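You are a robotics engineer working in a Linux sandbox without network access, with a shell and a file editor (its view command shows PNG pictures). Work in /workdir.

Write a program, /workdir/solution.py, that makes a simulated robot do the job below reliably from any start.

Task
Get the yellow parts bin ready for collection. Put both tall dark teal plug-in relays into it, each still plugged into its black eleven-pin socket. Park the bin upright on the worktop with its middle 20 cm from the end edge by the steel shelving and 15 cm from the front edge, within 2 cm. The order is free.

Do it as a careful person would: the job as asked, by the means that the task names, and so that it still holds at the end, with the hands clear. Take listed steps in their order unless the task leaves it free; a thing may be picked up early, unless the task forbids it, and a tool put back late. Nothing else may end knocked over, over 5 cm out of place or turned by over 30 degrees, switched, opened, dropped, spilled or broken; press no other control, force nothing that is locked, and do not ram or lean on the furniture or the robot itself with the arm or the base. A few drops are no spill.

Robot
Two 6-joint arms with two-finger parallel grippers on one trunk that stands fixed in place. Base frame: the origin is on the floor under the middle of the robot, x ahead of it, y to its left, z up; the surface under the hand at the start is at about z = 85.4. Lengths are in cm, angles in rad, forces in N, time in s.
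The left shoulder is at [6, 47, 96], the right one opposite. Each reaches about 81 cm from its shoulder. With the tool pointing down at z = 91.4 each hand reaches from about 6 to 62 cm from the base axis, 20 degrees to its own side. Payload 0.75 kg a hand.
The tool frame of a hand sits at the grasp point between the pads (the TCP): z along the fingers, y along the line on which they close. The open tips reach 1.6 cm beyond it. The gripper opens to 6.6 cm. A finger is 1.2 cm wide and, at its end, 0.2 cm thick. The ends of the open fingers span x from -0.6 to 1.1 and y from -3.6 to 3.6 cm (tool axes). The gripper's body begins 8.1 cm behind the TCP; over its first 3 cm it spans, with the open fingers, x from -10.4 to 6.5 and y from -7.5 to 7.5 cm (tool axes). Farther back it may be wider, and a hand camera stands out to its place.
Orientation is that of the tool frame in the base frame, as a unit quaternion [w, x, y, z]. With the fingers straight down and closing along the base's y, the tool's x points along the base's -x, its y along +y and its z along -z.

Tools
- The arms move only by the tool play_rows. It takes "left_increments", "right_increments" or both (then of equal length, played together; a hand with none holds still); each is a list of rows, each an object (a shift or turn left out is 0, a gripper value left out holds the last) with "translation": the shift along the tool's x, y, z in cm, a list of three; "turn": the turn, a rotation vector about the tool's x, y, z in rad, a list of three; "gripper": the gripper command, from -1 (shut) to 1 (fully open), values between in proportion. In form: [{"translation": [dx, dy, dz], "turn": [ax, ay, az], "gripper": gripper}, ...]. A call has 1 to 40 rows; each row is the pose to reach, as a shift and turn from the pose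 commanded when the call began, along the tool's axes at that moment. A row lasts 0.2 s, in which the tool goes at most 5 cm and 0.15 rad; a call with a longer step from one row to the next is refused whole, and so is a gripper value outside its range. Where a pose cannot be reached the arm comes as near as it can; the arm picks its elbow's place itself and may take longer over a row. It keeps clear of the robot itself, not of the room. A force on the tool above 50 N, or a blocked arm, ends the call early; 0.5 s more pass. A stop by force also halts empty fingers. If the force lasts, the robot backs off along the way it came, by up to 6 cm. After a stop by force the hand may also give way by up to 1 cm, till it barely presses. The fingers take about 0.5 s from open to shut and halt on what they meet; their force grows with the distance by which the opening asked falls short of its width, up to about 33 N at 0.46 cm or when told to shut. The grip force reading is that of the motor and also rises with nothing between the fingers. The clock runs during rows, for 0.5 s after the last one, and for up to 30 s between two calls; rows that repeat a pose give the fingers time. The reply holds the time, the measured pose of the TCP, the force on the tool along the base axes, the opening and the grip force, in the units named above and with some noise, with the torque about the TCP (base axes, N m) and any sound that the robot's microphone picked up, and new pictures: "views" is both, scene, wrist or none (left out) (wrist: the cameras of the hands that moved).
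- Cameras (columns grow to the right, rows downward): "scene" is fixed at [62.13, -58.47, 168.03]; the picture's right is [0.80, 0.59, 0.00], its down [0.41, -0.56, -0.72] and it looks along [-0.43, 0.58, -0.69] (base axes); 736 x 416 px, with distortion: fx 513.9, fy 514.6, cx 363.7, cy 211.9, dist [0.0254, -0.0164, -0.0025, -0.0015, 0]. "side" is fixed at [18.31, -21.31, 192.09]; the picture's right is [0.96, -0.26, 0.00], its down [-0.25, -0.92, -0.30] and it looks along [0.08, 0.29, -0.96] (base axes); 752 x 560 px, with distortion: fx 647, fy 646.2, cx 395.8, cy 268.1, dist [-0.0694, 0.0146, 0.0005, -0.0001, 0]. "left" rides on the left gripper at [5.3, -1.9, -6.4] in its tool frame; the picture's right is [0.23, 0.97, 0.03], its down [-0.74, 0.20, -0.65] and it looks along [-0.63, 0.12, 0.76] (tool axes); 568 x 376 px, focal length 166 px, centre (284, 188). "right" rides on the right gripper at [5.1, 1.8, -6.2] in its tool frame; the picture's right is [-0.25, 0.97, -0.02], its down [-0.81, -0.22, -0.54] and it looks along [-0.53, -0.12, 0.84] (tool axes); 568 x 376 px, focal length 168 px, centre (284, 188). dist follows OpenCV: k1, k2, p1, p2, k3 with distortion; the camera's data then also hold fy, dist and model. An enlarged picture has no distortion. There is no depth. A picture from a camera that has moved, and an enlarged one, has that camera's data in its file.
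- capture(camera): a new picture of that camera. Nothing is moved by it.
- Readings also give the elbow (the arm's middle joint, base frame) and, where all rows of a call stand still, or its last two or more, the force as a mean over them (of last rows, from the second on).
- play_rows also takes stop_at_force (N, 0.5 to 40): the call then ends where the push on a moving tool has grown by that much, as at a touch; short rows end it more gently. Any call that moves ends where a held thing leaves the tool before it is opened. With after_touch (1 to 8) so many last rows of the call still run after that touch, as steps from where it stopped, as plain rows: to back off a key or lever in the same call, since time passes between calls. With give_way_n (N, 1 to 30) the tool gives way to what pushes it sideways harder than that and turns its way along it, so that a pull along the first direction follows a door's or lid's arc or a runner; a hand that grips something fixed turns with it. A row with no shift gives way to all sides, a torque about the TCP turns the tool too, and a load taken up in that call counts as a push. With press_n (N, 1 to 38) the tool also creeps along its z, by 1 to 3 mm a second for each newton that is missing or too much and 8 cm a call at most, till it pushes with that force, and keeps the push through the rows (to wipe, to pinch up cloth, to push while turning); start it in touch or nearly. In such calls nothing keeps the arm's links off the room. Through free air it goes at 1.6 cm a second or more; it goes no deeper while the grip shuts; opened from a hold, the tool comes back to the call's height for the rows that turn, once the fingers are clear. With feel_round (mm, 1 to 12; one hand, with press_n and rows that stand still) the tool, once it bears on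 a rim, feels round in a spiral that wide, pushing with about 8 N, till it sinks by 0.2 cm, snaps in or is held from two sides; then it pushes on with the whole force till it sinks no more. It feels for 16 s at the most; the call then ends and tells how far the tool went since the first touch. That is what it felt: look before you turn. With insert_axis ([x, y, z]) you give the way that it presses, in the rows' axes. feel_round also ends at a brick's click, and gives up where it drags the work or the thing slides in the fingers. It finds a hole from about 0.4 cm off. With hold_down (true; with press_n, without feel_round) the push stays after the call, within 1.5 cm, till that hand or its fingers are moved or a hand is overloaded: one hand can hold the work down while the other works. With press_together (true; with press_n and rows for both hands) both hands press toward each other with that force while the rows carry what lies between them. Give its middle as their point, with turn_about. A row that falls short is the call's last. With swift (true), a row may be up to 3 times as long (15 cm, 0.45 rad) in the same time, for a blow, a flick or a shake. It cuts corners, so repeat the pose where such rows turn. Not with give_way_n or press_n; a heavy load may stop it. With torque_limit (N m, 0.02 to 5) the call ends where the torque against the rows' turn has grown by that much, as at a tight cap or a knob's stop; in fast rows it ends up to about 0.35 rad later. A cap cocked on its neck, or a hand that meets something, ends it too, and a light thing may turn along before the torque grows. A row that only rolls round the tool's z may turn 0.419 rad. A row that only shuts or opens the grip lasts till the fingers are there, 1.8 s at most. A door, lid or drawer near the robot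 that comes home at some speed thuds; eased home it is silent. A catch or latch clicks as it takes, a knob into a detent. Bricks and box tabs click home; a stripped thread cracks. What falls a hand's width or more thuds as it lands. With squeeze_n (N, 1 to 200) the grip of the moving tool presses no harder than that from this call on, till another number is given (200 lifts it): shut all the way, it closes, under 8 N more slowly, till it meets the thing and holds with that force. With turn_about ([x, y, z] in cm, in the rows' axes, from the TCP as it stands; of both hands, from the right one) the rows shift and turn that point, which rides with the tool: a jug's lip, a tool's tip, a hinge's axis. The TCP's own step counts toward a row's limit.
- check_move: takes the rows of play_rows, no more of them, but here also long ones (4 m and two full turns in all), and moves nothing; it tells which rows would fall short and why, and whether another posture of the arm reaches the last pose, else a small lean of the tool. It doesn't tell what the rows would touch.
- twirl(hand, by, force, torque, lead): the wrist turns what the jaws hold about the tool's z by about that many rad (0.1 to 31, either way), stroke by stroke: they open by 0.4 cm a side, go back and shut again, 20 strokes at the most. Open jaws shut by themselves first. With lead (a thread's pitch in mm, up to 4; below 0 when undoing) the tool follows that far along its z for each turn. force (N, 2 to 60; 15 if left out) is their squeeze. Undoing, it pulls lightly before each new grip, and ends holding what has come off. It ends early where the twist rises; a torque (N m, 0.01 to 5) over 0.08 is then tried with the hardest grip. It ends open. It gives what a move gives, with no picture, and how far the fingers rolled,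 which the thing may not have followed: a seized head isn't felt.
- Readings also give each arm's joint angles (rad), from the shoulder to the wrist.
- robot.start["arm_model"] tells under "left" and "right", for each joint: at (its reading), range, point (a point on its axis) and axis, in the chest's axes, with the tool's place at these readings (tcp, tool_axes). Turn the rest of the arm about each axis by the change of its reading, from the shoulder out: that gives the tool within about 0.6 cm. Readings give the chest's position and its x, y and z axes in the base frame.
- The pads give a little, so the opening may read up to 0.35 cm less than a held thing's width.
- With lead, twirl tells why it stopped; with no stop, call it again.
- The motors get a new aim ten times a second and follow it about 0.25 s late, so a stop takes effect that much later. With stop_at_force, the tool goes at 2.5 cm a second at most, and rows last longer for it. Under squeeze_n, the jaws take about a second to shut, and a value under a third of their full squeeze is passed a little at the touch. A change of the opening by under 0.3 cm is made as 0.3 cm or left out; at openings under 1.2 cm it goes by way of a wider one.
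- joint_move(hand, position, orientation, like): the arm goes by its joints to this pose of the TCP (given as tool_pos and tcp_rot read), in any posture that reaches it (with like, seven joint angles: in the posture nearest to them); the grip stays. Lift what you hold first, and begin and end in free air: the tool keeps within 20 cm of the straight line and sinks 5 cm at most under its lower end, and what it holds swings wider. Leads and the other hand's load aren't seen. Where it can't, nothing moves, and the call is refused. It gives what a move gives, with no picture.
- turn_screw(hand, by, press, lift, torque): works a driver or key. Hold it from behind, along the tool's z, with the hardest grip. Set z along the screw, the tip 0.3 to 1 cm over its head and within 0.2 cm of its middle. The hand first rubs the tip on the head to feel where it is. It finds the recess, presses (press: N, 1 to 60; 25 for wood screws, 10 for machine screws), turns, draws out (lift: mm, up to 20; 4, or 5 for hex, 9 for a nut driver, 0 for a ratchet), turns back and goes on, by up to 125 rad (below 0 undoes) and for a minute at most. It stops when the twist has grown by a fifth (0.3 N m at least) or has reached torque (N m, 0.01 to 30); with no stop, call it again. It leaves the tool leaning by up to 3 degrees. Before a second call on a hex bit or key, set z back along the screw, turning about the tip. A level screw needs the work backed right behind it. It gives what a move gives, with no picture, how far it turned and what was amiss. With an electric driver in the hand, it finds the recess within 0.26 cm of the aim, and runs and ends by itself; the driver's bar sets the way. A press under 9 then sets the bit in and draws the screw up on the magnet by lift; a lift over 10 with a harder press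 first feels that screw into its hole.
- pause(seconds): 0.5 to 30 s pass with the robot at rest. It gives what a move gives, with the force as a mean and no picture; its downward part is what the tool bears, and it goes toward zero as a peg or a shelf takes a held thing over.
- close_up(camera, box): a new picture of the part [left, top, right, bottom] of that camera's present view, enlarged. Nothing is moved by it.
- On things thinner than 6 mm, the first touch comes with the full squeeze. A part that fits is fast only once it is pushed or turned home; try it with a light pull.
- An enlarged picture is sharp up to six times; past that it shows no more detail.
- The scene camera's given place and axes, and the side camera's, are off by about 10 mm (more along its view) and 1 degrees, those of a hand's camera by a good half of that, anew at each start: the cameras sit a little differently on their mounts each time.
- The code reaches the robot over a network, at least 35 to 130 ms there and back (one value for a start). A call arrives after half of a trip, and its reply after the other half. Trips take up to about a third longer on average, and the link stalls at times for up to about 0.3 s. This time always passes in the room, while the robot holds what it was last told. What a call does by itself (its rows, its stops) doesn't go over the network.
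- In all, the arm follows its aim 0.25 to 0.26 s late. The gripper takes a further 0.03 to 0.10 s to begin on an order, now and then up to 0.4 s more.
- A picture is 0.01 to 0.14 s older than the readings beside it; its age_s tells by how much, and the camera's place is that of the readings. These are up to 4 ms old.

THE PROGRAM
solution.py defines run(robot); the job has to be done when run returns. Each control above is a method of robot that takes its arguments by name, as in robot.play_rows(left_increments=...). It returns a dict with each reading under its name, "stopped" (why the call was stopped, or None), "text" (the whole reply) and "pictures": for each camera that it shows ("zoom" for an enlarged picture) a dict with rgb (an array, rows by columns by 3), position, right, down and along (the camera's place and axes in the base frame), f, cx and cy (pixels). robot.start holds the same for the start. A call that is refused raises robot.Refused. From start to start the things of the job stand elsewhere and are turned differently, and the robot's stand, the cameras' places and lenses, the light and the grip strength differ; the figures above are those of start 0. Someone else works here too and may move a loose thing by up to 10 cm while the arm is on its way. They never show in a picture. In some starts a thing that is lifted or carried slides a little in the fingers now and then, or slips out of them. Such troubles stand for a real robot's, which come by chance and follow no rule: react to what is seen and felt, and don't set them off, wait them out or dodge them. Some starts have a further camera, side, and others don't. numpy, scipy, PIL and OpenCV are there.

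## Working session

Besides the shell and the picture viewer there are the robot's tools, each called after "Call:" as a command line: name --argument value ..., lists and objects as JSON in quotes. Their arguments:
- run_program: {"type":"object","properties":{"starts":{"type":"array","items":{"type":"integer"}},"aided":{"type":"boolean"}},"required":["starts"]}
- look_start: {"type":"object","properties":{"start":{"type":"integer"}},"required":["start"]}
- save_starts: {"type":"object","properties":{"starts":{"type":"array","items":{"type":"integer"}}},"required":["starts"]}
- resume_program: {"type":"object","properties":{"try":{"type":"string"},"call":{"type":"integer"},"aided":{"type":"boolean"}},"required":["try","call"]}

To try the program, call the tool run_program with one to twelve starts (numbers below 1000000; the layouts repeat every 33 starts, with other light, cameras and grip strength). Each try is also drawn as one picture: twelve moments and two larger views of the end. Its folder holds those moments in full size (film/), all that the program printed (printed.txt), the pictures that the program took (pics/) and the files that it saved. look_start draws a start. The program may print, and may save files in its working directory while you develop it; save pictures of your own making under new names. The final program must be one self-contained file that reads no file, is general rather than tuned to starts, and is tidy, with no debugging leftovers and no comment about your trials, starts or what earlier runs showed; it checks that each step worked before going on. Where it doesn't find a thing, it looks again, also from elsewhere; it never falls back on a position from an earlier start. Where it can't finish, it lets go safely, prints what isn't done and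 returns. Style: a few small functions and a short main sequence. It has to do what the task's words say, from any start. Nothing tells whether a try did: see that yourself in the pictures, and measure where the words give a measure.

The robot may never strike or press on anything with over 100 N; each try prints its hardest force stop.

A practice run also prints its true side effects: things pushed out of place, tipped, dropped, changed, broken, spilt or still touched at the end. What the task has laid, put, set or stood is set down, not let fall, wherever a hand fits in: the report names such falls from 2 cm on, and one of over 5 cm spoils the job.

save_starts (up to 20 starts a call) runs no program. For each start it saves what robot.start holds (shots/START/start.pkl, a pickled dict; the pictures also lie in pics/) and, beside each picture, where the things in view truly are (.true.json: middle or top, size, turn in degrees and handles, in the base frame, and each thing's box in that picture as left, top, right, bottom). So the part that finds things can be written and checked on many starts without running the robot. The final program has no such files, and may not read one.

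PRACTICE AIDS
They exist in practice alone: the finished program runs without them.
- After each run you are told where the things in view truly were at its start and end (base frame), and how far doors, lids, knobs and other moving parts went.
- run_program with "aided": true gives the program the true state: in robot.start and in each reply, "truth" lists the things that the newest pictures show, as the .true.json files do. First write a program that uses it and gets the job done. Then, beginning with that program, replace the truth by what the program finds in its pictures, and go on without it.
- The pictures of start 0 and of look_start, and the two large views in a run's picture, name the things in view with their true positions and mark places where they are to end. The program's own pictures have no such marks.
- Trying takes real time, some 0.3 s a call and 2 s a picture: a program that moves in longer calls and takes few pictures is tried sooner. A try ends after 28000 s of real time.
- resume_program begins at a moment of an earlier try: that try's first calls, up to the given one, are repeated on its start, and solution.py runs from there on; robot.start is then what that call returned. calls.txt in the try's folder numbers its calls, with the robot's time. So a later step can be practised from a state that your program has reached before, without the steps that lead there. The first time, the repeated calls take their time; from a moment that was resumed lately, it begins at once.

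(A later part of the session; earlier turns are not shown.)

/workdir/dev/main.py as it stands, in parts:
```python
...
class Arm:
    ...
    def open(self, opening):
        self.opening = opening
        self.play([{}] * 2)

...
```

```bash
cd /workdir && cat solution.py
```

```text
"""Park the yellow bin and put both teal relays, with their sockets, into it.

The left hand slides the bin to its place. No hand reaches both the relays and that place, so the
right hand stands each relay on the bare worktop between the arms and the left one takes it on.
Lengths are in cm, angles in rad.
"""
from functools import partial
from itertools import product

import cv2
import numpy as np
from scipy import ndimage
from scipy.optimize import least_squares, minimize
from scipy.spatial.transform import Rotation

UP = np.array([0.0, 0.0, 1.0])

# The hand; points are in its tool frame.
TOOL_LENGTH, WRIST_REACH, OPEN, LEFT_LEAN = 20.0, 59.5, 6.6, 0.2
FINGERTIP = np.array([0.85, 3.35, 1.6])
FINGER_HULL = np.array([[x, y, z] for xs, ys, z in (((-0.9, 1.4), (3.1, 3.8), 1.8), ((-2.6, 2.4), (3.1, 6.2), -4.5),
                                                    ((-4, 0), (3.1, 7.5), -7)) for x in xs for y in ys])
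LOAD_HULL = np.array([[x, y, z] for x in (-3, 3) for y in (-3.8, 3.8) for z in (-2, 7)])

# The worktop's frame is at its front corner by the shelving, with x to the back and y to the left.
ROUGH_TOP_Z, CLEAR_Z = 85.2, 105.0
WORKTOP = np.array([[0, -200, -3], [80, 0, 0]])
PARK, ASIDE = (15.0, -20.0, 0.0), (15.0, -12.0, 0.0)

# The bin's frame is under its middle, with x from its low front to its back.
BIN_WALL, BIN_RIM, WALL_WIDTHS = 7.25, 12.5, (0.1, 1.2)
BIN = np.array([[-11.6, -BIN_WALL, 0], [11.6, BIN_WALL, BIN_RIM]])

# The frame of a relay's top is at its middle, with x along the socket and y toward the label.
RELAY_HEIGHT, STANDING_GRIP, LYING_GRIP, RELAY_WIDTHS = 8.1, 6.4, 3.3, (2.9, 4.1)
RELAY_HULL = np.array([[x, y, z] for x in (-2.2, 2.2) for y in (-2.2, 2.2) for z in (0.3, -6)])
BUTTON = np.array([0, -0.5, 0.4])


class NotDone(Exception):
    """A step that could not be finished."""


class Pose:
    """A place and a turn about the vertical."""

    def __init__(self, at, yaw):
        self.at, self.yaw = np.array(at, float), float(yaw)
        cos, sin = np.cos(yaw), np.sin(yaw)
        self.axes = np.array([[cos, sin, 0], [-sin, cos, 0], [0, 0, 1]])

    def point(self, *local):
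        return self.at + np.array(local) @ self.axes

    def local(self, points):
        return (points - self.at) @ self.axes.T


class Relay(Pose):
    """Where to grip a relay and the heading across which the fingers close."""

    def __init__(self, at, yaw, lying):
        super().__init__(at, yaw)
        self.lying = lying


def grid(xs, ys, z):
    return np.stack(np.broadcast_arrays(xs[:, None], ys[None, :], float(z)), axis=-1)


def apart(a, b):
    """Level distance between two points."""
    return np.hypot(*(a - b)[:2])


def at_height(point, z):
    return np.array([point[0], point[1], z], float)


def nearest_angle(angle, near, period):
    return angle + period * round((near - angle) / period)


def downward(yaw, lean=0.0):
    """Fingers down and closing across the heading yaw, their tips leaning out along it."""
    return Rotation.from_euler("ZY", [yaw, np.pi - lean])


def miss(eye, rays, corners):
    """How far each ray passes outside the box with these two corners; negative where it hits."""
    i, j = [1, 2, 0], [2, 0, 1]
    size, half = np.abs(rays) + 1e-9, (corners[1] - corners[0]) / 2
    gap = np.abs(np.cross(eye - corners.mean(0), rays)) - half[i] * size[:, j] - half[j] * size[:, i]
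    return (gap / np.hypot(size[:, i], size[:, j])).max(-1)


class View:
    """A picture from a hand's camera; clear marks what the fingers and their load do not hide."""

    def __init__(self, picture, arm):
        self.rgb = cv2.GaussianBlur(np.asarray(picture["rgb"], np.float32), (0, 0), 0.7)
        self.hand = arm.at
        self.at = np.array(picture["position"]) + arm.turn.apply(arm.camera_shift)
        self.axes = np.array([picture[name] for name in ("right", "down", "along")], float)
        self.f, self.centre = picture["f"], np.array([picture["cx"], picture["cy"]]) - 0.5
        self.clear = np.ones(self.rgb.shape[:2], np.uint8)
        for side in (-1, 1):
            self.hide(arm.at + arm.turn.apply((FINGER_HULL - [0, (OPEN - arm.gap) / 2, 0]) * [1, side, 1]))
        if arm.opening == 0:
            self.hide(arm.at + arm.turn.apply(LOAD_HULL))

    def hide(self, hull):
        cv2.fillConvexPoly(self.clear, cv2.convexHull(self.pixels(hull).astype(np.int32)), 0)

    def rays(self, pixels):
        rays = np.c_[(pixels - self.centre) / self.f, np.ones(len(pixels))] @ self.axes
        return rays / np.linalg.norm(rays, axis=1, keepdims=True)

    def pixels(self, points):
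        seen = (points - self.at) @ self.axes.T
        return seen[..., :2] / np.maximum(seen[..., 2:], 0.1) * self.f + self.centre

    def sample(self, image, points, outside=0.0):
        where = np.clip(self.pixels(points), -9, 9999).astype(np.float32)
        return cv2.remap(image, where, None, cv2.INTER_LINEAR, borderValue=(outside,) * 4)


class Arm:
    """One arm. Its joints are soft, so the hand (at, turn) rests a little off its command (aim, aim_turn)."""

    def __init__(self, robot, side):
        self.robot, self.side = robot, side
        self.shoulder = np.add(robot.start["chest position"], robot.start["arm_model"][side]["point"][1])
        self.opening, self.camera_shift = OPEN, np.zeros(3)
        self.read(robot.start)
        self.aim, self.aim_turn = self.at, self.turn
        self.first_view, self.first_turn = View(robot.start["pictures"][side], self), self.turn

    def read(self, reply):
        self.at = np.array(reply[f"{self.side}_tool_pos"])
        self.turn = Rotation.from_quat(np.roll(reply[f"{self.side}_tcp_rot"], -1))
        self.gap, self.squeeze = reply[f"{self.side}_finger_gap"], reply[f"{self.side}_grip_force"]

    def play(self, rows, **options):
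        rows = [dict(row, gripper=2 * self.opening / OPEN - 1) for row in rows]
        reply = self.robot.play_rows(**{f"{self.side}_increments": rows}, **options)
        self.read(reply)
        if reply["stopped"] or "press_n" in options or np.linalg.norm(self.aim - self.at) > 3:
            self.aim, self.aim_turn = self.at, self.turn
        return not reply["stopped"]

    def holds(self, widths=(0.1, OPEN)):
        return self.opening == 0 and widths[0] < self.gap < widths[1] and self.squeeze > 3

    def open(self, opening):
        self.opening = opening
        self.play([{}] * 2)

    def go(self, to, turn=None, step=3.5, **options):
        """One smooth straight move of at most step a row. False if it was stopped."""
        turn = self.aim_turn if turn is None else turn
        way, twist = self.aim_turn.inv().apply(to - self.aim), (self.aim_turn.inv() * turn).as_rotvec()
        steps = max(np.linalg.norm(way) / step, np.linalg.norm(twist) / 0.14)
        if steps < 0.01:
            return True
        count = min(40, 2 + int(np.pi / 2 * steps))
        parts = (1 - np.cos(np.arange(1, count + 1) * np.pi / count)) / 2
        self.aim, self.aim_turn = np.array(to, float), turn
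        rows = [{"translation": (way * part).tolist(), "turn": (twist * part).tolist()} for part in parts]
        return self.play(rows, **options)

    def lower(self, to, turn=None):
        """Go down in short steps till the readings are at a place. False if something is in the way.

        The joints' friction hides a light touch in the force, so it is told by the hand staying behind.
        """
        for _ in range(20):
            before, rest_of_way = self.at, np.linalg.norm(to - self.at)
            free = rest_of_way > 0.3 and self.go(self.aim + (to - self.at) * min(1, 1.5 / rest_of_way), turn, step=1.5)
            if not free or np.linalg.norm(self.at - before) < 0.45:
                break
        return np.linalg.norm(to - self.at) < 1

    def heading(self, point):
        return np.arctan2(*(point - self.shoulder)[1::-1])

    def reaches(self, point, turn):
        return np.linalg.norm(point - turn.apply(TOOL_LENGTH * UP) - self.shoulder) < WRIST_REACH

    def drawn_in(self, point, turn):
        """The point, or the next one toward the shoulder at its height that the hand reaches."""
        way = np.linspace(point, at_height(self.shoulder, point[2]), 200)
        return next((p for p in way if self.reaches(p, turn)), point)

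    def rise(self, z):
        return self.aim[2] > z - 0.5 or self.go(self.drawn_in(at_height(self.aim, z), self.aim_turn))

    def carry(self, to, turn):
        """Go all the way up to a place's height, then across to it, or as near as the arm reaches."""
        return self.rise(to[2]) and self.go(self.drawn_in(to, turn), turn)

    def travel(self, to, turn):
        """Go to a place, or as near as the arm reaches: up first, then across, then down."""
        if not self.rise(min(to[2], CLEAR_Z)):
            return False
        over = self.drawn_in(at_height(to, min(self.aim[2], CLEAR_Z)), turn)
        if over[2] > to[2] + 2 and apart(over, self.at) > 3 and not self.go(over, turn):
            return False
        return self.go(self.drawn_in(to, turn), turn)

    def look(self, point=None, zoom=2.0):
        """A new picture; given a point, the part round it, enlarged."""
        if point is None:
            return View(self.robot.capture(camera=self.side)["pictures"][self.side], self)
        first = self.first_view
        middle = first.pixels(first.hand + (self.first_turn * self.turn.inv()).apply(point - self.at))
        size = np.array(first.rgb.shape[1::-1])
        corner = np.clip(middle - size / zoom / 2, 0, size - size / zoom)
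        box = [int(edge) for edge in (*corner, *(corner + size / zoom))]
        return View(self.robot.close_up(camera=self.side, box=box)["pictures"]["zoom"], self)

    def look_from(self, place, turn):
        self.travel(np.array(place, float), turn)
        return self.look()


class Cell:
    """The arms, and what is known of the work: the poses of the worktop and the bin, and where relays were let go."""

    def __init__(self, robot):
        self.left, self.right = Arm(robot, "left"), Arm(robot, "right")
        self.worktop, self.bin, self.let_go_at = None, None, []


# ---------------------------------------------------------------- seeing

def camera_shift(arm, views):
    """Where the camera truly sits on the hand, from the open fingertips: they are dark in every view."""
    plane = grid(np.arange(-4, 4, 0.04), np.arange(-8, 8, 0.04), FINGERTIP[2])
    brightest = np.max([view.rgb.max(-1) for view in views], axis=0)
    dark = views[-1].sample(brightest, arm.at + plane @ arm.turn.as_matrix().T, 255) < 75
    patches, _ = ndimage.label(ndimage.binary_opening(dark, iterations=2))
    tips = []
    for side in (-1, 1):
        half = side * plane[..., 1] > 0
        finger = plane[half & (patches == np.bincount(patches[half], minlength=2)[1:].argmax() + 1)]
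        if not len(finger):
            return None
        tips.append(finger[np.argmax(finger[:, 0] - 0.7 * side * finger[:, 1])])
    span = tips[1] - tips[0]
    eye = arm.turn.inv().apply(views[-1].at - arm.at)
    shift = FINGERTIP * [1, 0, 1] + (eye - np.mean(tips, axis=0)) * 2 * FINGERTIP[1] / span[1] - eye
    return shift if abs(span[0]) < 0.4 and np.linalg.norm(shift) < 3 else None


def bin_masks(view):
    """The large, strongly yellow patches of a picture, and their convex hulls."""
    warm = view.rgb[..., :2].min(-1)
    yellow = warm - view.rgb[..., 2]
    strong = max(90, np.percentile(yellow, 99.5))
    patches, _ = ndimage.label(ndimage.binary_opening(yellow > 0.42 * strong))
    patches *= ndimage.binary_opening(yellow > 0.36 * warm)  # Pale yellow may be the worktop in warm light.
    large = np.flatnonzero(np.bincount(patches[(yellow > 0.7 * strong) & (patches > 0)]) > 100)
    hulls = np.zeros(patches.shape, np.uint8)
    for patch in large:
        cv2.fillConvexPoly(hulls, cv2.convexHull(np.argwhere(patches == patch)[:, ::-1].astype(np.int32)), 1)
    return np.isin(patches, large), hulls > 0


def bin_outline(view, box):
    """Rays along the bin's upper outline. Its outer walls mirror the worktop, so its foot is left out."""
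    patches, hulls = bin_masks(view)
    edge = patches & ~ndimage.binary_erosion(patches) & ~ndimage.binary_erosion(hulls, iterations=3)
    rays = view.rays(np.argwhere(edge & ndimage.binary_erosion(view.clear, iterations=3))[:, ::-1])
    return rays[miss(box.local(view.at), rays @ box.axes.T, BIN * [1, 1, 0]) > 0.5]


def rough_bin(views, near, spread):
    """The pose within spread of a guess at which the bin covers the yellow of the views best, or None."""
    samples = [(view.at, view.rays(14 * np.argwhere(view.clear[::14, ::14])[:, ::-1]),
                bin_masks(view)[1][::14, ::14][view.clear[::14, ::14] > 0]) for view in views]
    steps, best = np.arange(-4, 5), near
    for stride, twist in ((spread / 4, 0.2), (1.5, 0.1), (0.5, 0.03)):
        places, tried = best.at + grid(steps * stride, steps * stride, 0).reshape(-1, 3), []
        for yaw in best.yaw + twist * steps:
            axes = Pose(UP, yaw).axes
            wrong = 0.1 * np.linalg.norm(places - near.at, axis=1) + 3 * abs(yaw - near.yaw)
            for eye, rays, yellow in samples:
                gap = miss(((eye - places) @ axes.T)[:, None], rays @ axes.T, BIN)
                wrong += np.clip(np.where(yellow, gap, -0.5 * gap), 0, 2).sum(1)
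            tried.append((wrong.min(), Pose(places[wrong.argmin()], yaw)))
        wrong, best = min(tried, key=lambda t: t[0])
    return best if wrong < 0.5 * (sum(yellow.sum() for *_, yellow in samples) - 15) else None


def edge_points(view, frame, across, along):
    """Points on the straight edge, roughly along a frame's y, at which the pale worktop begins."""
    across, along = np.arange(*across, 0.2), np.arange(*along, 0.4)
    points = frame.at + grid(across, along, 0) @ frame.axes
    grey = np.log(view.sample(view.rgb.min(-1), points, np.nan) + 20)
    rise = np.nan_to_num(ndimage.gaussian_filter(grey, (1.5, 1), order=(1, 0), truncate=2.5))
    columns = np.arange(len(along))
    slants = np.round(np.outer(np.arange(-0.5, 0.5, 0.01), columns - columns.mean())).astype(int)
    lines = np.clip(np.arange(len(across))[:, None, None] + slants, 3, len(across) - 4).reshape(-1, len(along))
    line = lines[np.clip(rise[lines, columns], 0, 0.15).sum(1).argmax()]
    rows = line + rise[line + np.arange(-3, 4)[:, None], columns].argmax(0) - 3
    return points[rows, columns][(rise[rows, columns] > 0.06) & (np.abs(rows - line) < 3)]


def worktop_edges(view):
    """A rough pose of the worktop and rays along its front and end edges, or None."""
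    front = edge_points(view, Pose(ROUGH_TOP_Z * UP, 0), (8, 46), (-5, 38))
    if len(front) < 30:
        return None
    slope, offset = np.polyfit(front[:, 1], front[:, 0], 1)
    frame = Pose([offset, 0, ROUGH_TOP_Z], -np.arctan(slope) - np.pi / 2)
    end = edge_points(view, frame, (-64, -28), (0.5, 24))
    if len(end) < 20:
        return None
    corner = frame.point(np.median(frame.local(end)[:, 0]), 0, 0)
< truncated lines 321-447 >
...A standing one is to be gripped along its socket, whose ends keep other things away from the fingers.
    """
    top_z = max(near[2] - STANDING_GRIP, worktop.at[2]) + RELAY_HEIGHT
    relays = []
    for match, top in top_candidates(view, at_height(near, top_z), radius):
        is_new = all(apart(top.at, relay.at) > 2.5 for relay in relays)
        if is_new and match > (0.62 if apart(top.at, near) < 2 else 0.76) and abs(top.at[2] - top_z) < 3.5:
            relays.append(Relay(top.point(0, 0, STANDING_GRIP - RELAY_HEIGHT), top.yaw + np.pi / 2, False))
            view.hide(top.at + RELAY_HULL @ top.axes)
    if may_lie:
        match, relay = lying_candidate(view, worktop, near, radius)
        if match > (0.35 if apart(relay.at, near) < 10 else 0.45):
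            relays.append(relay)
    return relays


# ---------------------------------------------------------------- moves for all steps

def rest(arm):
    """Take a hand up and to its own side, out of the other's way."""
    side = np.sign(arm.shoulder[1])
    place = np.array([24, side * 31, ROUGH_TOP_Z + 27])
    if np.linalg.norm(place - arm.aim) > 1:
        arm.travel(place, downward(-side * 0.5))


def close_in(arm, thing, grip, see, heights, steady):
    """Come down over a thing and, once two looks in a row agree, grip it. Gives its pose, or None."""
    height = heights[0]
    for _ in range(7):
        place, turn = grip(thing)
        last, thing = thing, arm.travel(place + height * UP, turn) and see(thing)
        if not thing or not arm.reaches(*grip(thing)):
            return None
        if height == heights[1] and np.all(np.abs(thing.local(last.at)[:2]) < steady):
            if not arm.lower(*grip(thing)):
                return None
            arm.open(0)
            return thing
        height = heights[1] if apart(last.at, thing.at) < 3 else heights[0]
    return None


def set_down(arm):
    """Press what the hand holds down lightly till it rests."""
    before = np.inf
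    while arm.holds() and before - arm.at[2] > 0.5:
        before = arm.at[2]
        arm.play([{}] * 10, press_n=5, insert_axis=arm.aim_turn.inv().apply(-UP).tolist())


def let_go(arm):
    """Open the fingers no wider than needed and draw them out upward."""
    arm.open(min(OPEN, max(5, arm.gap + 1)))
    arm.rise(min(arm.at[2] + 6, CLEAR_Z))
    arm.opening = OPEN
    arm.rise(CLEAR_Z)


# ---------------------------------------------------------------- getting ready

def calibrate(arm, outlooks):
    """Look from one place after another till the fingertips stand out from what lies behind them."""
    views = [arm.first_view]
    for place, yaw in outlooks:
        views.append(arm.look_from(place, downward(yaw, 0.1)))
        shift = camera_shift(arm, views) if len(views) > 2 else None
        if shift is not None:
            arm.camera_shift = shift
            return


def get_ready(cell):
    """Draw the left hand back from the shelving; find where the cameras sit, and the worktop's corner."""
    left, right = cell.left, cell.right
    if left.at[1] > 30:
        left.go(np.array([20, *left.at[1:]]))
        left.go(np.array([20, 26, left.at[2]]))
    rest(right)
    calibrate(left, [((26, 7, 114), 0), ((27, 24, 117), -0.4), ((32, 14, 112), -0.2)])
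    calibrate(right, [((36, -14, 110), 0.7), ((30, -12, 111), 0.3), ((38, -20, 112), 0.9)])
    for place in ((24, 26, 116), (18, 32, 115), (32, 18, 114)):
        edges = worktop_edges(left.look_from(place, downward(0)))
        if edges:
            cell.worktop = edges[0]
            return
    raise NotDone("the worktop's corner was not found")


# ---------------------------------------------------------------- the bin

def survey(cell):
    """Measure the worktop and the bin together, in views over the corner and along the front edge."""
    rest(cell.right)
    worktop = cell.worktop
    for back, height in ((4, 27), (-1, 30), (8, 25)):
        views = [cell.left.look_from(worktop.point(back, y, height), downward(worktop.yaw + yaw))
                 for y, yaw in ((-9, -0.2), (-22, -0.15), (-39, 0))]
        edges = [worktop_edges(view) for view in views]
        box = rough_bin(views, Pose(worktop.point(20, -30, 0), worktop.yaw), 22)
        if box and sum(map(bool, edges)) >= 2:
            outlines = [[e[1] if e else np.empty((0, 3)) for e in edges], [bin_outline(view, box) for view in views]]
            poses = fit_boxes(views, (WORKTOP, BIN), (worktop, box), outlines, 1.2)
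            if poses:
                cell.worktop, cell.bin = poses
                return
    raise NotDone("the bin or the worktop's edges could not be measured")


def wall_grip(arm, box):
    """Place and turn for pinching the near side wall, as close to its middle as the arm reaches."""
    side = np.sign(box.local(arm.shoulder)[1])
    grips = [(box.point(along, side * BIN_WALL, BIN_RIM - 1.3), downward(box.yaw, lean))
             for along, lean in ((0, 0), (0, 0.25), (-4, 0.25), (-8, 0.25), (-8, 0.5), (-8, 0.7))]
    return next(((place, turn) for place, turn in grips if arm.reaches(place + 6 * UP, turn)), grips[-1])


def slide_bin(arm, box, goal):
    """Slide the pinched bin toward the front till it is level with the goal, then along to it."""
    held, turn, z = box.local(arm.at), arm.aim_turn, arm.aim[2]
    offset = goal.local(box.at)
    stops = [Pose(goal.point(0, offset[1], 0), goal.yaw)] if offset[0] > 1.5 and abs(offset[1]) > 3 else []
    for stop in [box, *stops, goal]:
        place, new_turn = at_height(stop.point(*held), z + 1.2), Rotation.from_euler("z", stop.yaw - box.yaw) * turn
        if not arm.holds(WALL_WIDTHS) or not arm.go(place, new_turn, step=1.5):
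            return
    arm.go(at_height(arm.aim + place - arm.at, z), step=1)


def move_bin(arm, box, goal):
    """Pinch the bin's wall, slide the bin to a goal and let go."""
    seen = close_in(arm, box, partial(wall_grip, arm), lambda last: see_bin(arm.look(), last),
                    heights=(14, 6), steady=(2.5, 0.8))
    if seen:
        # The survey shares its errors with the goal, so it counts unless the bin has moved far since.
        slide_bin(arm, box if apart(seen.at, box.at) < 5 else seen, goal)
    arm.open(OPEN)
    arm.rise(CLEAR_Z)


def park_bin(cell, place=PARK, within=1.2):
    """Move the bin till a survey finds it at a place on the worktop."""
    for tries_left in range(6, -1, -1):
        survey(cell)
        goal = Pose(cell.worktop.point(*place), cell.worktop.yaw)
        if apart(cell.bin.at, goal.at) < (within if tries_left > 2 else 1.6):
            return
        if tries_left and cell.left.reaches(*wall_grip(cell.left, cell.bin)):
            move_bin(cell.left, cell.bin, goal)
        elif tries_left:
            rest(cell.left)
            move_bin(cell.right, cell.bin, Pose(goal.point(0, goal.local(cell.bin.at)[1], 0), goal.yaw))
    raise NotDone("the bin is not at its place")


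def view_into_bin(cell):
    """A view down into the bin, wherever it stands by now."""
    for _ in range(4):
        last = cell.bin
        view = cell.left.look_from(last.point(1, 0, BIN_RIM + 15), downward(last.yaw, -0.1))
        cell.bin = see_bin(view, last)
        if not cell.bin:
            survey(cell)
        elif apart(cell.bin.at, last.at) < 3:
            return view
    raise NotDone("the bin was lost from sight")


def look_into_bin(cell):
    """The area in the bin that is not yellow, and a free place on its floor."""
    view = view_into_bin(cell)
    floor = grid(np.linspace(-10, 10, 101), np.linspace(-6, 6, 61), RELAY_HEIGHT / 2)
    points = cell.bin.at + floor @ cell.bin.axes
    red, green, blue = np.moveaxis(view.sample(view.rgb, points), -1, 0)
    yellow = (np.minimum(red, green) - blue) / (red + 20)
    taken = (yellow < 0.5 * np.median(yellow)) | (red < 0.3 * np.median(red))
    taken = ndimage.binary_opening(taken & (view.sample(view.clear, points) > 0))
    room = 0.2 * ndimage.distance_transform_edt(~taken) if taken.any() else np.full(taken.shape, 9.0)
    merit = np.minimum(room, 5) - 0.3 * np.abs(np.abs(floor[..., 0]) - 4.5) + 0.02 * floor[..., 0]
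    merit[(np.abs(floor[..., 0]) > 6.5) | (np.abs(floor[..., 1]) > 0.1)] = -9
    return taken.sum() * 0.2 ** 2, Pose(points.reshape(-1, 3)[merit.argmax()], cell.bin.yaw)


# ---------------------------------------------------------------- the relays

def relays_round(cell, place, may_lie):
    """Look down at a place with the nearer hand. Gives the relays there that are outside the bin."""
    arm, other = sorted((cell.left, cell.right), key=lambda arm: apart(arm.shoulder, place))
    place = at_height(place, cell.worktop.at[2] + STANDING_GRIP)
    rest(other)
    arm.travel(place + 19 * UP, downward(0))
    return outside_bin(cell, see_relays(arm.look(place), cell.worktop, place, 20, may_lie))


def outside_bin(cell, relays):
    return [relay for relay in relays if np.any(np.abs(cell.bin.local(relay.at))[:2] > BIN[1, :2])]


def find_relay(cell):
    """The relay nearest to the bin's end of the worktop, round where one was let go or else along the front."""
    searches = [([place + [5, -4, 0], place + [0, 4, 0]], True) for place in cell.let_go_at[:-3:-1]]
    searches += [([cell.worktop.point(back, y - cell.worktop.at[1], 0)], may_lie)
                 for may_lie, back, y in product((bool(searches), True), (10, 16), (-22, -4, 10, -42))]
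    for places, may_lie in searches:
        relays = [relay for place in places for relay in relays_round(cell, place, may_lie)]
        if relays:
            return max(relays, key=lambda relay: relay.at[1])
    raise NotDone("a relay was not found")


def relay_grip(arm, relay, lean):
    """Place and turn for gripping a relay; a standing one by its other faces if the arm reaches only those."""
    for period in (np.pi, np.pi if relay.lying else np.pi / 2):
        turn = downward(nearest_angle(relay.yaw, arm.heading(relay.at), period), lean)
        if arm.reaches(relay.at + 5.5 * UP, turn):
            break
    return relay.at, turn


def reaches_relay(arm, relay, lean, above=5.5):
    place, turn = relay_grip(arm, relay, lean)
    return arm.reaches(place + above * UP, turn)


def follow_relay(cell, arm, last):
    """The relay under the hand or one that stands in its way, else any in view, else None.

    Lamps glare on a relay's top, so the hand also looks from aside.
    """
    def merit(relay):
        return relay.at[1] - last.at[1] - 0.3 * apart(relay.at, last.at)

    over, relays = arm.aim, []
    for shift, point in product(((0, 0, 0), (3, 1, 2), (-5, 0, 2), (0, -2, 3)), (last.at, None)):
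        arm.travel(over + shift, arm.aim_turn)
        relays += outside_bin(cell, see_relays(arm.look(point), cell.worktop, last.at, 15, last.lying))
        if any(merit(relay) > -3 for relay in relays):
            break
    arm.travel(over, arm.aim_turn)
    return max(relays, key=merit, default=None)


def relay_has_slid(arm):
    """Whether the held relay's top shows down at the fingertips."""
    match, top = top_candidates(arm.look(), arm.at - 0.8 * UP, 3)[0]
    return match > 0.7 and top.at[2] < arm.at[2] + 0.3


def bin_is_there(cell):
    """Whether the bin is still where it was. The left hand looks from over its front, as the load hides its back."""
    arm, box = cell.left, cell.bin
    over_front = at_height(box.point(-6, 0, 0), arm.aim[2])
    seen = arm.carry(over_front, downward(box.yaw, LEFT_LEAN)) and see_bin(arm.look(), box)
    return bool(seen) and np.all(np.abs(box.local(seen.at)[:2]) < (3.5, 2)) and abs(seen.yaw - box.yaw) < 0.25


def move_relay(cell, arm, relay, target, lean, lift):
    """Set a relay down at a target, or back where it was if anything is amiss. False if it did not get there."""
    grip, see = partial(relay_grip, arm, lean=lean), partial(follow_relay, cell, arm)
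    done = close_in(arm, relay, grip, see, heights=(13, 5.8), steady=(0.6, 0.6)) and arm.holds(RELAY_WIDTHS)
    if done:
        source, turn, end = arm.at, arm.aim_turn, at_height(target.at, arm.at[2])
        done = (arm.rise(source[2] + lift) and arm.holds(RELAY_WIDTHS) and not relay_has_slid(arm)
                and (arm is cell.right or bin_is_there(cell))
                and arm.carry(end + lift * UP, downward(target.yaw, lean))
                and arm.lower(end + 4 * UP) and arm.holds(RELAY_WIDTHS))
        if not done and arm.holds(RELAY_WIDTHS) and arm.carry(source + lift * UP, turn):
            arm.lower(source + 4 * UP)
        set_down(arm)
        done = done and arm.holds(RELAY_WIDTHS)
    cell.let_go_at.append(arm.at)
    let_go(arm)
    return bool(done)


def hand_over(cell, relay):
    """Set a relay down on the bare worktop where the left hand reaches it. Gives it there, or None."""
    rest(cell.left)
    for back, lean, y in product(range(11, 5, -1), (0, 0.2, 0.35), (-42, -44, -40, -46, -48, -39)):
        spot = Relay(at_height(cell.worktop.point(back, y, 0), relay.at[2]), cell.worktop.yaw + np.pi / 2, relay.lying)
        right_reaches = reaches_relay(cell.right, relay, lean) and reaches_relay(cell.right, spot, lean)
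        if right_reaches and reaches_relay(cell.left, spot, LEFT_LEAN, above=9):
            return spot if move_relay(cell, cell.right, relay, spot, lean, lift=6.2) else None
    raise NotDone("a relay is out of reach")


def put_in_bin(cell, relay):
    """Lift a relay into the bin, which first makes room if it is too near. Whether the relay then shows in it."""
    rest(cell.right)
    covered, place = look_into_bin(cell)
    stand = ASIDE if cell.worktop.local(relay.at)[1] > PARK[1] - BIN_WALL - 9.5 else PARK
    if apart(cell.bin.at, cell.worktop.point(*stand)) > 3:
        park_bin(cell, stand)
        covered, place = look_into_bin(cell)
    move_relay(cell, cell.left, relay, place, LEFT_LEAN, lift=BIN_RIM + 5.5)
    return look_into_bin(cell)[0] > covered + 8


def load_relay(cell):
    """Get one more relay into the bin."""
    relay, cell.let_go_at = None, []
    for _ in range(12):
        relay = relay or find_relay(cell)
        if not reaches_relay(cell.left, relay, LEFT_LEAN):
            relay = hand_over(cell, relay)
        elif put_in_bin(cell, relay):
            return
        else:
            relay = None
    raise NotDone("a relay is not in the bin")


def run(robot):
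    cell = Cell(robot)
    to_do = [("finding the worktop", get_ready),
             ("parking the bin", partial(park_bin, within=0.9)),
             ("putting in the first relay", load_relay),
             ("putting in the second relay", load_relay),
             ("leaving the loaded bin at its place", park_bin)]
    for done, (_, step) in enumerate(to_do):
        try:
            step(cell)
        except (NotDone, robot.Refused) as problem:
            print(f"Not done: {', '.join(name for name, _ in to_do[done:])} ({problem}).")
            for arm in (cell.left, cell.right):
                set_down(arm)
                let_go(arm)
            return
```

View /workdir/runs/019_start7262/film.png

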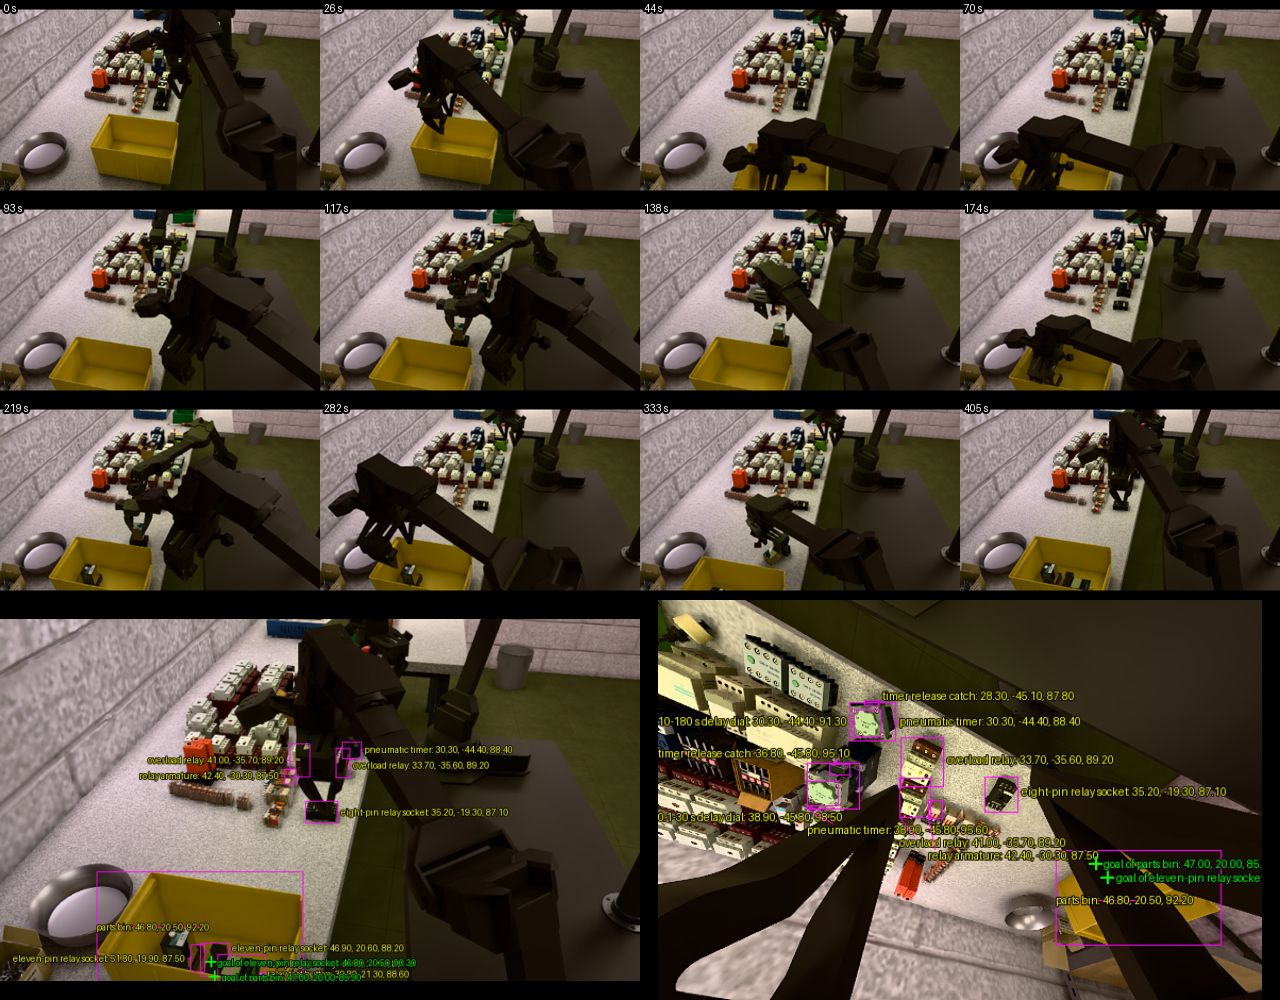

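```bash
cd /workdir && for s in 1008 1011 1032 1577 2463 3120 4781 5099 6354 7262; do echo $s $(wc -l < runs/019_start$s/calls.txt) $(ls runs/019_start$s/pics | wc -l) $(tail -1 runs/019_start$s/calls.txt | cut -c1-120); done; head -20 runs/019_start7262/calls.txt | cut -c1-250; ls runs/019_start7262/film; ls runs/019_start7262/pics | grep png | tr '\n' ' '
```

```text
1008 166 80 166 257.4 s capture
1011 198 104 198 295.6 s capture
1032 163 80 163 247.5 s capture
1577 168 84 168 254.3 s capture
2463 185 96 185 284.0 s capture
3120 183 90 183 289.9 s capture
4781 163 80 163 258.2 s capture
5099 186 92 186 270.1 s capture
6354 184 90 184 285.3 s capture
7262 265 138 265 405.1 s capture
1 2.8 s play_rows
2 4.2 s play_rows
3 4.2 s capture
4 6.7 s play_rows
5 6.7 s capture
6 9.6 s play_rows
7 9.6 s capture
8 11.4 s play_rows
9 11.5 s capture
10 13.3 s play_rows
11 13.4 s capture
12 16.0 s play_rows
13 18.2 s play_rows
14 18.3 s capture
15 20.3 s play_rows
16 20.3 s capture
17 22.5 s play_rows
18 22.6 s capture
19 25.8 s play_rows
20 25.9 s capture
00_0s.png
01_26s.png
02_44s.png
03_70s.png
04_93s.png
05_117s.png
06_138s.png
07_174s.png
08_219s.png
09_282s.png
10_333s.png
11_405s.png
000_left.png 000_right.png 000_scene.png 000_side.png 003_left.png 006_left.png 008_right.png 010_right.png 013_left.png 016_left.png 019_left.png 021_left.png 024_left.png 026_left.png 042_left.png 045_left.png 047_left.png 050_left.png 052_left.png 068_left.png 070_left.png 073_left.png 077_zoom.png 080_zoom.png 082_zoom.png 092_right.png 109_left.png 111_zoom.png 114_zoom.png 122_left.png 124_left.png 145_left.png 149_zoom.png 151_zoom.png 153_zoom.png 161_right.png 178_left.png 181_zoom.png 183_zoom.png 193_left.png 196_zoom.png 200_zoom.png 202_left.png 204_left.png 206_left.png 208_left.png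 211_left.png 213_left.png 227_left.png 229_left.png 231_left.png 233_left.png 237_zoom.png 238_left.png 241_zoom.png 242_left.png 244_zoom.png 247_zoom.png 256_left.png 258_left.png 278_left.png 280_left.png 282_left.png 284_left.png 286_left.png 288_left.png 301_left.png 303_left.png 305_left.png 
```

```bash
cd /workdir && cat > dev/sheet2.py <<'E'
import sys,glob,os
from PIL import Image,ImageDraw
d,lo,hi,out=sys.argv[1],int(sys.argv[2]),int(sys.argv[3]),sys.argv[4]
cols=int(sys.argv[5]) if len(sys.argv)>5 else 5
fs=[f for f in sorted(glob.glob(d+'/pics/*.png')) if lo<=int(os.path.basename(f)[:3])<=hi]
w=1600//cols;h=int(w*376/568)
S=Image.new('RGB',(w*cols,h*((len(fs)+cols-1)//cols)))
for i,f in enumerate(fs):
    im=Image.open(f).convert('RGB').resize((w,h)); ImageDraw.Draw(im).text((3,3),os.path.basename(f),fill=(255,0,255)); S.paste(im,(i%cols*w,i//cols*h))
S.save(out)
E
python3 dev/sheet2.py runs/019_start7262 161 305 /tmp/s7262.png 6
```

```text
(no output)
```

View /tmp/s7262.png

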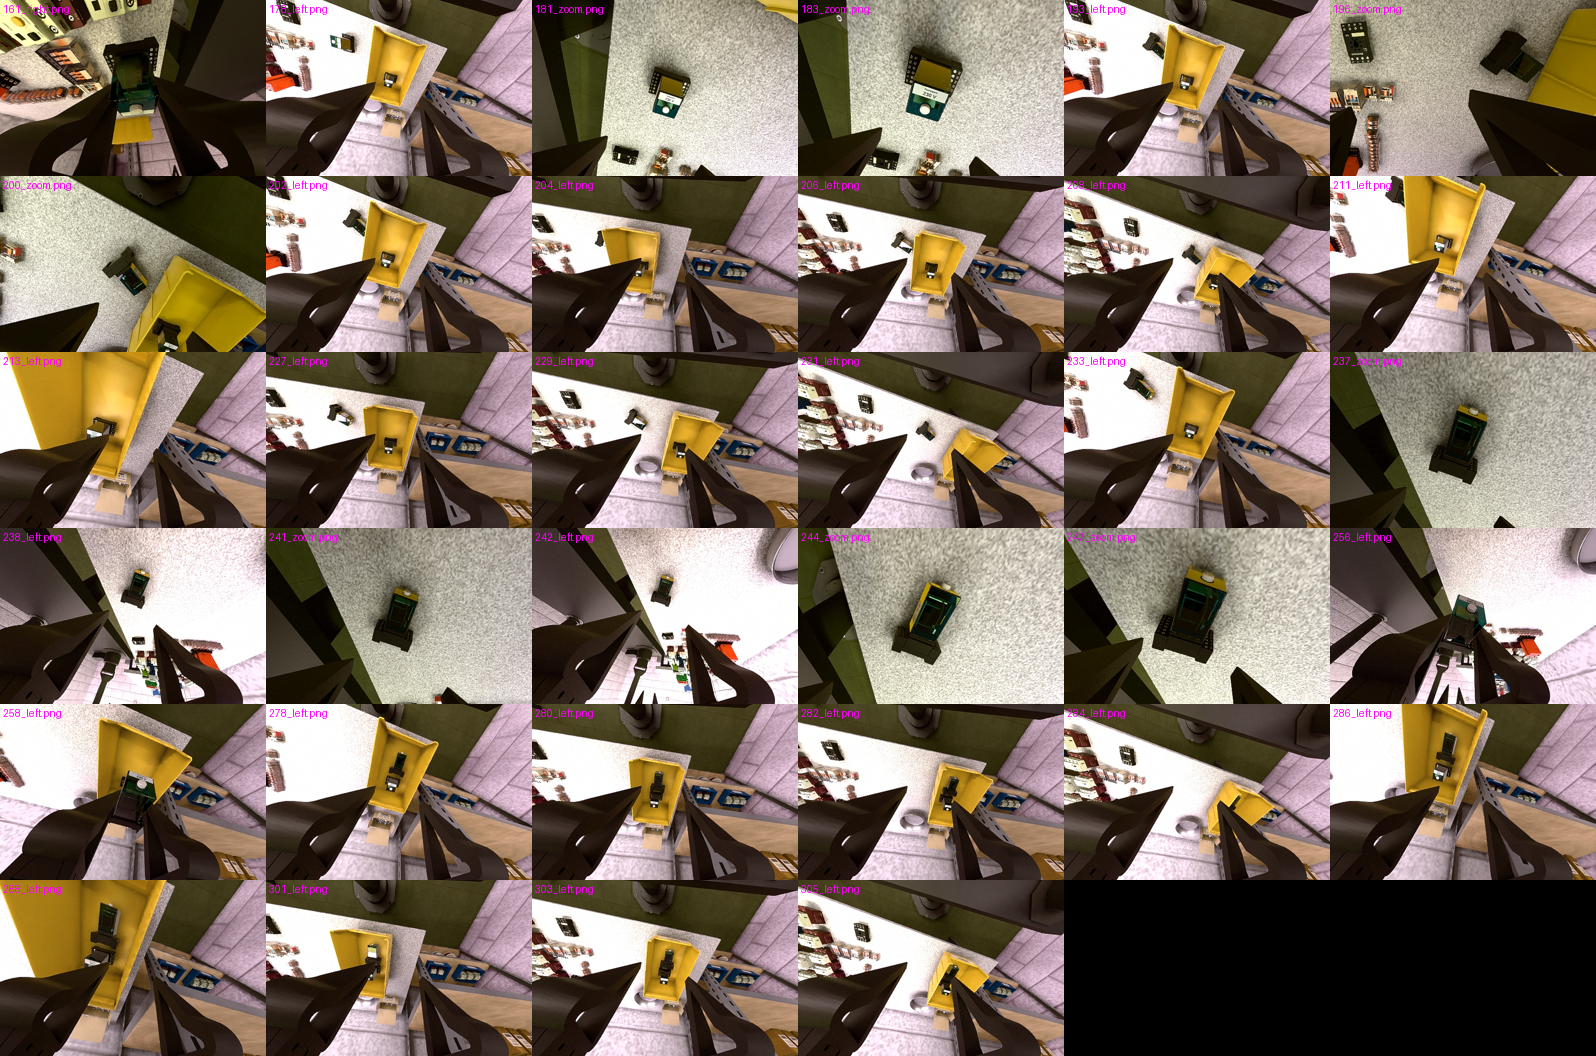

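```bash
cd /workdir && for s in 1008 1011 1032 1577 2463 3120 4781 5099 6354 7262; do echo -n "$s: "; ls runs/019_start$s/pics | grep png | grep -v '^000' | sed 's/_left.png/L/;s/_right.png/R/;s/_zoom.png/z/' | tr '\n' ' '; echo; done; sed -n 160,175p runs/019_start7262/calls.txt
```

```text
1008: 006L 009L 011R 013R 016L 020L 022L 024L 027L 030L 046L 048L 050L 054z 057z 059z 069R 086L 089z 091z 100L 103L 125L 128z 131z 133z 141R 156L 158z 160z 168L 171L 191L 193L 195L 197L 
1011: 006L 009L 011R 013R 016L 019L 022L 024L 027L 029L 045L 047L 049L 052L 054L 059L 061L 063L 066L 068L 083L 085L 087L 091z 094z 096z 098z 108R 122L 124z 126z 134L 137L 157L 161z 163z 165z 167z 176R 189L 191z 193z 201L 203L 224L 226L 228L 231L 
1032: 003L 006L 008R 010R 013L 016L 019L 021L 024L 026L 042L 045L 047L 051z 054z 056z 066R 083L 086z 088z 096L 099L 120L 124z 126z 128z 136R 152L 154z 156z 164L 166L 188L 190L 192L 194L 
1577: 003L 006L 008R 010R 013L 017L 019L 021L 024L 026L 030L 032L 048L 050L 052L 056z 059z 061z 071R 086L 089z 091z 099L 102L 124L 128z 130z 133z 142R 157L 159z 161z 168L 170L 192L 194L 196L 198L 
2463: 003L 006L 008R 010R 013L 016L 019L 021L 024L 026L 043L 045L 047L 051z 054z 056z 058z 068R 084L 086z 089z 097L 100L 122L 126z 128z 130z 133z 140R 153L 156z 158z 169L 171z 174z 176L 178z 180z 188L 190L 211L 213L 216L 218L 
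3120: 006L 009L 011R 013R 016L 020L 022L 024L 027L 030L 046L 048L 050L 053L 055L 070L 072L 074L 078z 081z 083z 093R 108L 111z 113z 122L 125L 146L 150z 152z 154z 162R 175L 178z 180z 187L 190L 209L 211L 214L 216L 
4781: 003L 006L 008R 010R 013L 017L 019L 021L 024L 026L 044L 046L 049L 053z 055z 058z 067R 083L 086z 088z 096L 099L 121L 125z 127z 129z 137R 152L 154z 156z 164L 167L 188L 190L 192L 194L 
5099: 003L 006L 008R 010R 013L 016L 019L 021L 024L 026L 042L 044L 046L 049L 051L 067L 069L 071L 075z 078z 080z 090R 105L 108z 110z 119L 122L 142L 146z 148z 151z 158R 173L 176z 178z 180z 188L 190L 211L 213L 215L 217L 
6354: 006L 009L 011R 013R 016L 019L 022L 024L 027L 030L 046L 048L 050L 053L 055L 071L 073L 075L 079z 082z 084z 094R 109L 112z 114z 122L 125L 146L 150z 152z 154z 162R 176L 179z 181z 188L 191L 211L 213L 215L 217L 
7262: 003L 006L 008R 010R 013L 016L 019L 021L 024L 026L 042L 045L 047L 050L 052L 068L 070L 073L 077z 080z 082z 092R 109L 111z 114z 122L 124L 145L 149z 151z 153z 161R 178L 181z 183z 193L 196z 200z 202L 204L 206L 208L 211L 213L 227L 229L 231L 233L 237z 238L 241z 242L 244z 247z 256L 258L 278L 280L 282L 284L 286L 288L 301L 303L 305L 
160 253.6 s play_rows
161 253.7 s capture
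162 256.7 s play_rows
163 259.9 s play_rows
164 260.0 s close_up
165 264.7 s play_rows
166 267.9 s play_rows
167 268.1 s close_up
168 271.8 s play_rows
169 271.9 s capture
170 273.9 s play_rows
171 274.0 s capture
172 276.0 s play_rows
173 276.1 s capture
174 278.1 s play_rows
175 278.1 s capture
```

```bash
cd /workdir && python3 dev/sheet2.py runs/019_start2463 153 218 /tmp/s2463.png 5 && python3 dev/sheet2.py runs/019_start1011 19 98 /tmp/s1011.png 6
```

```text
(no output)
```

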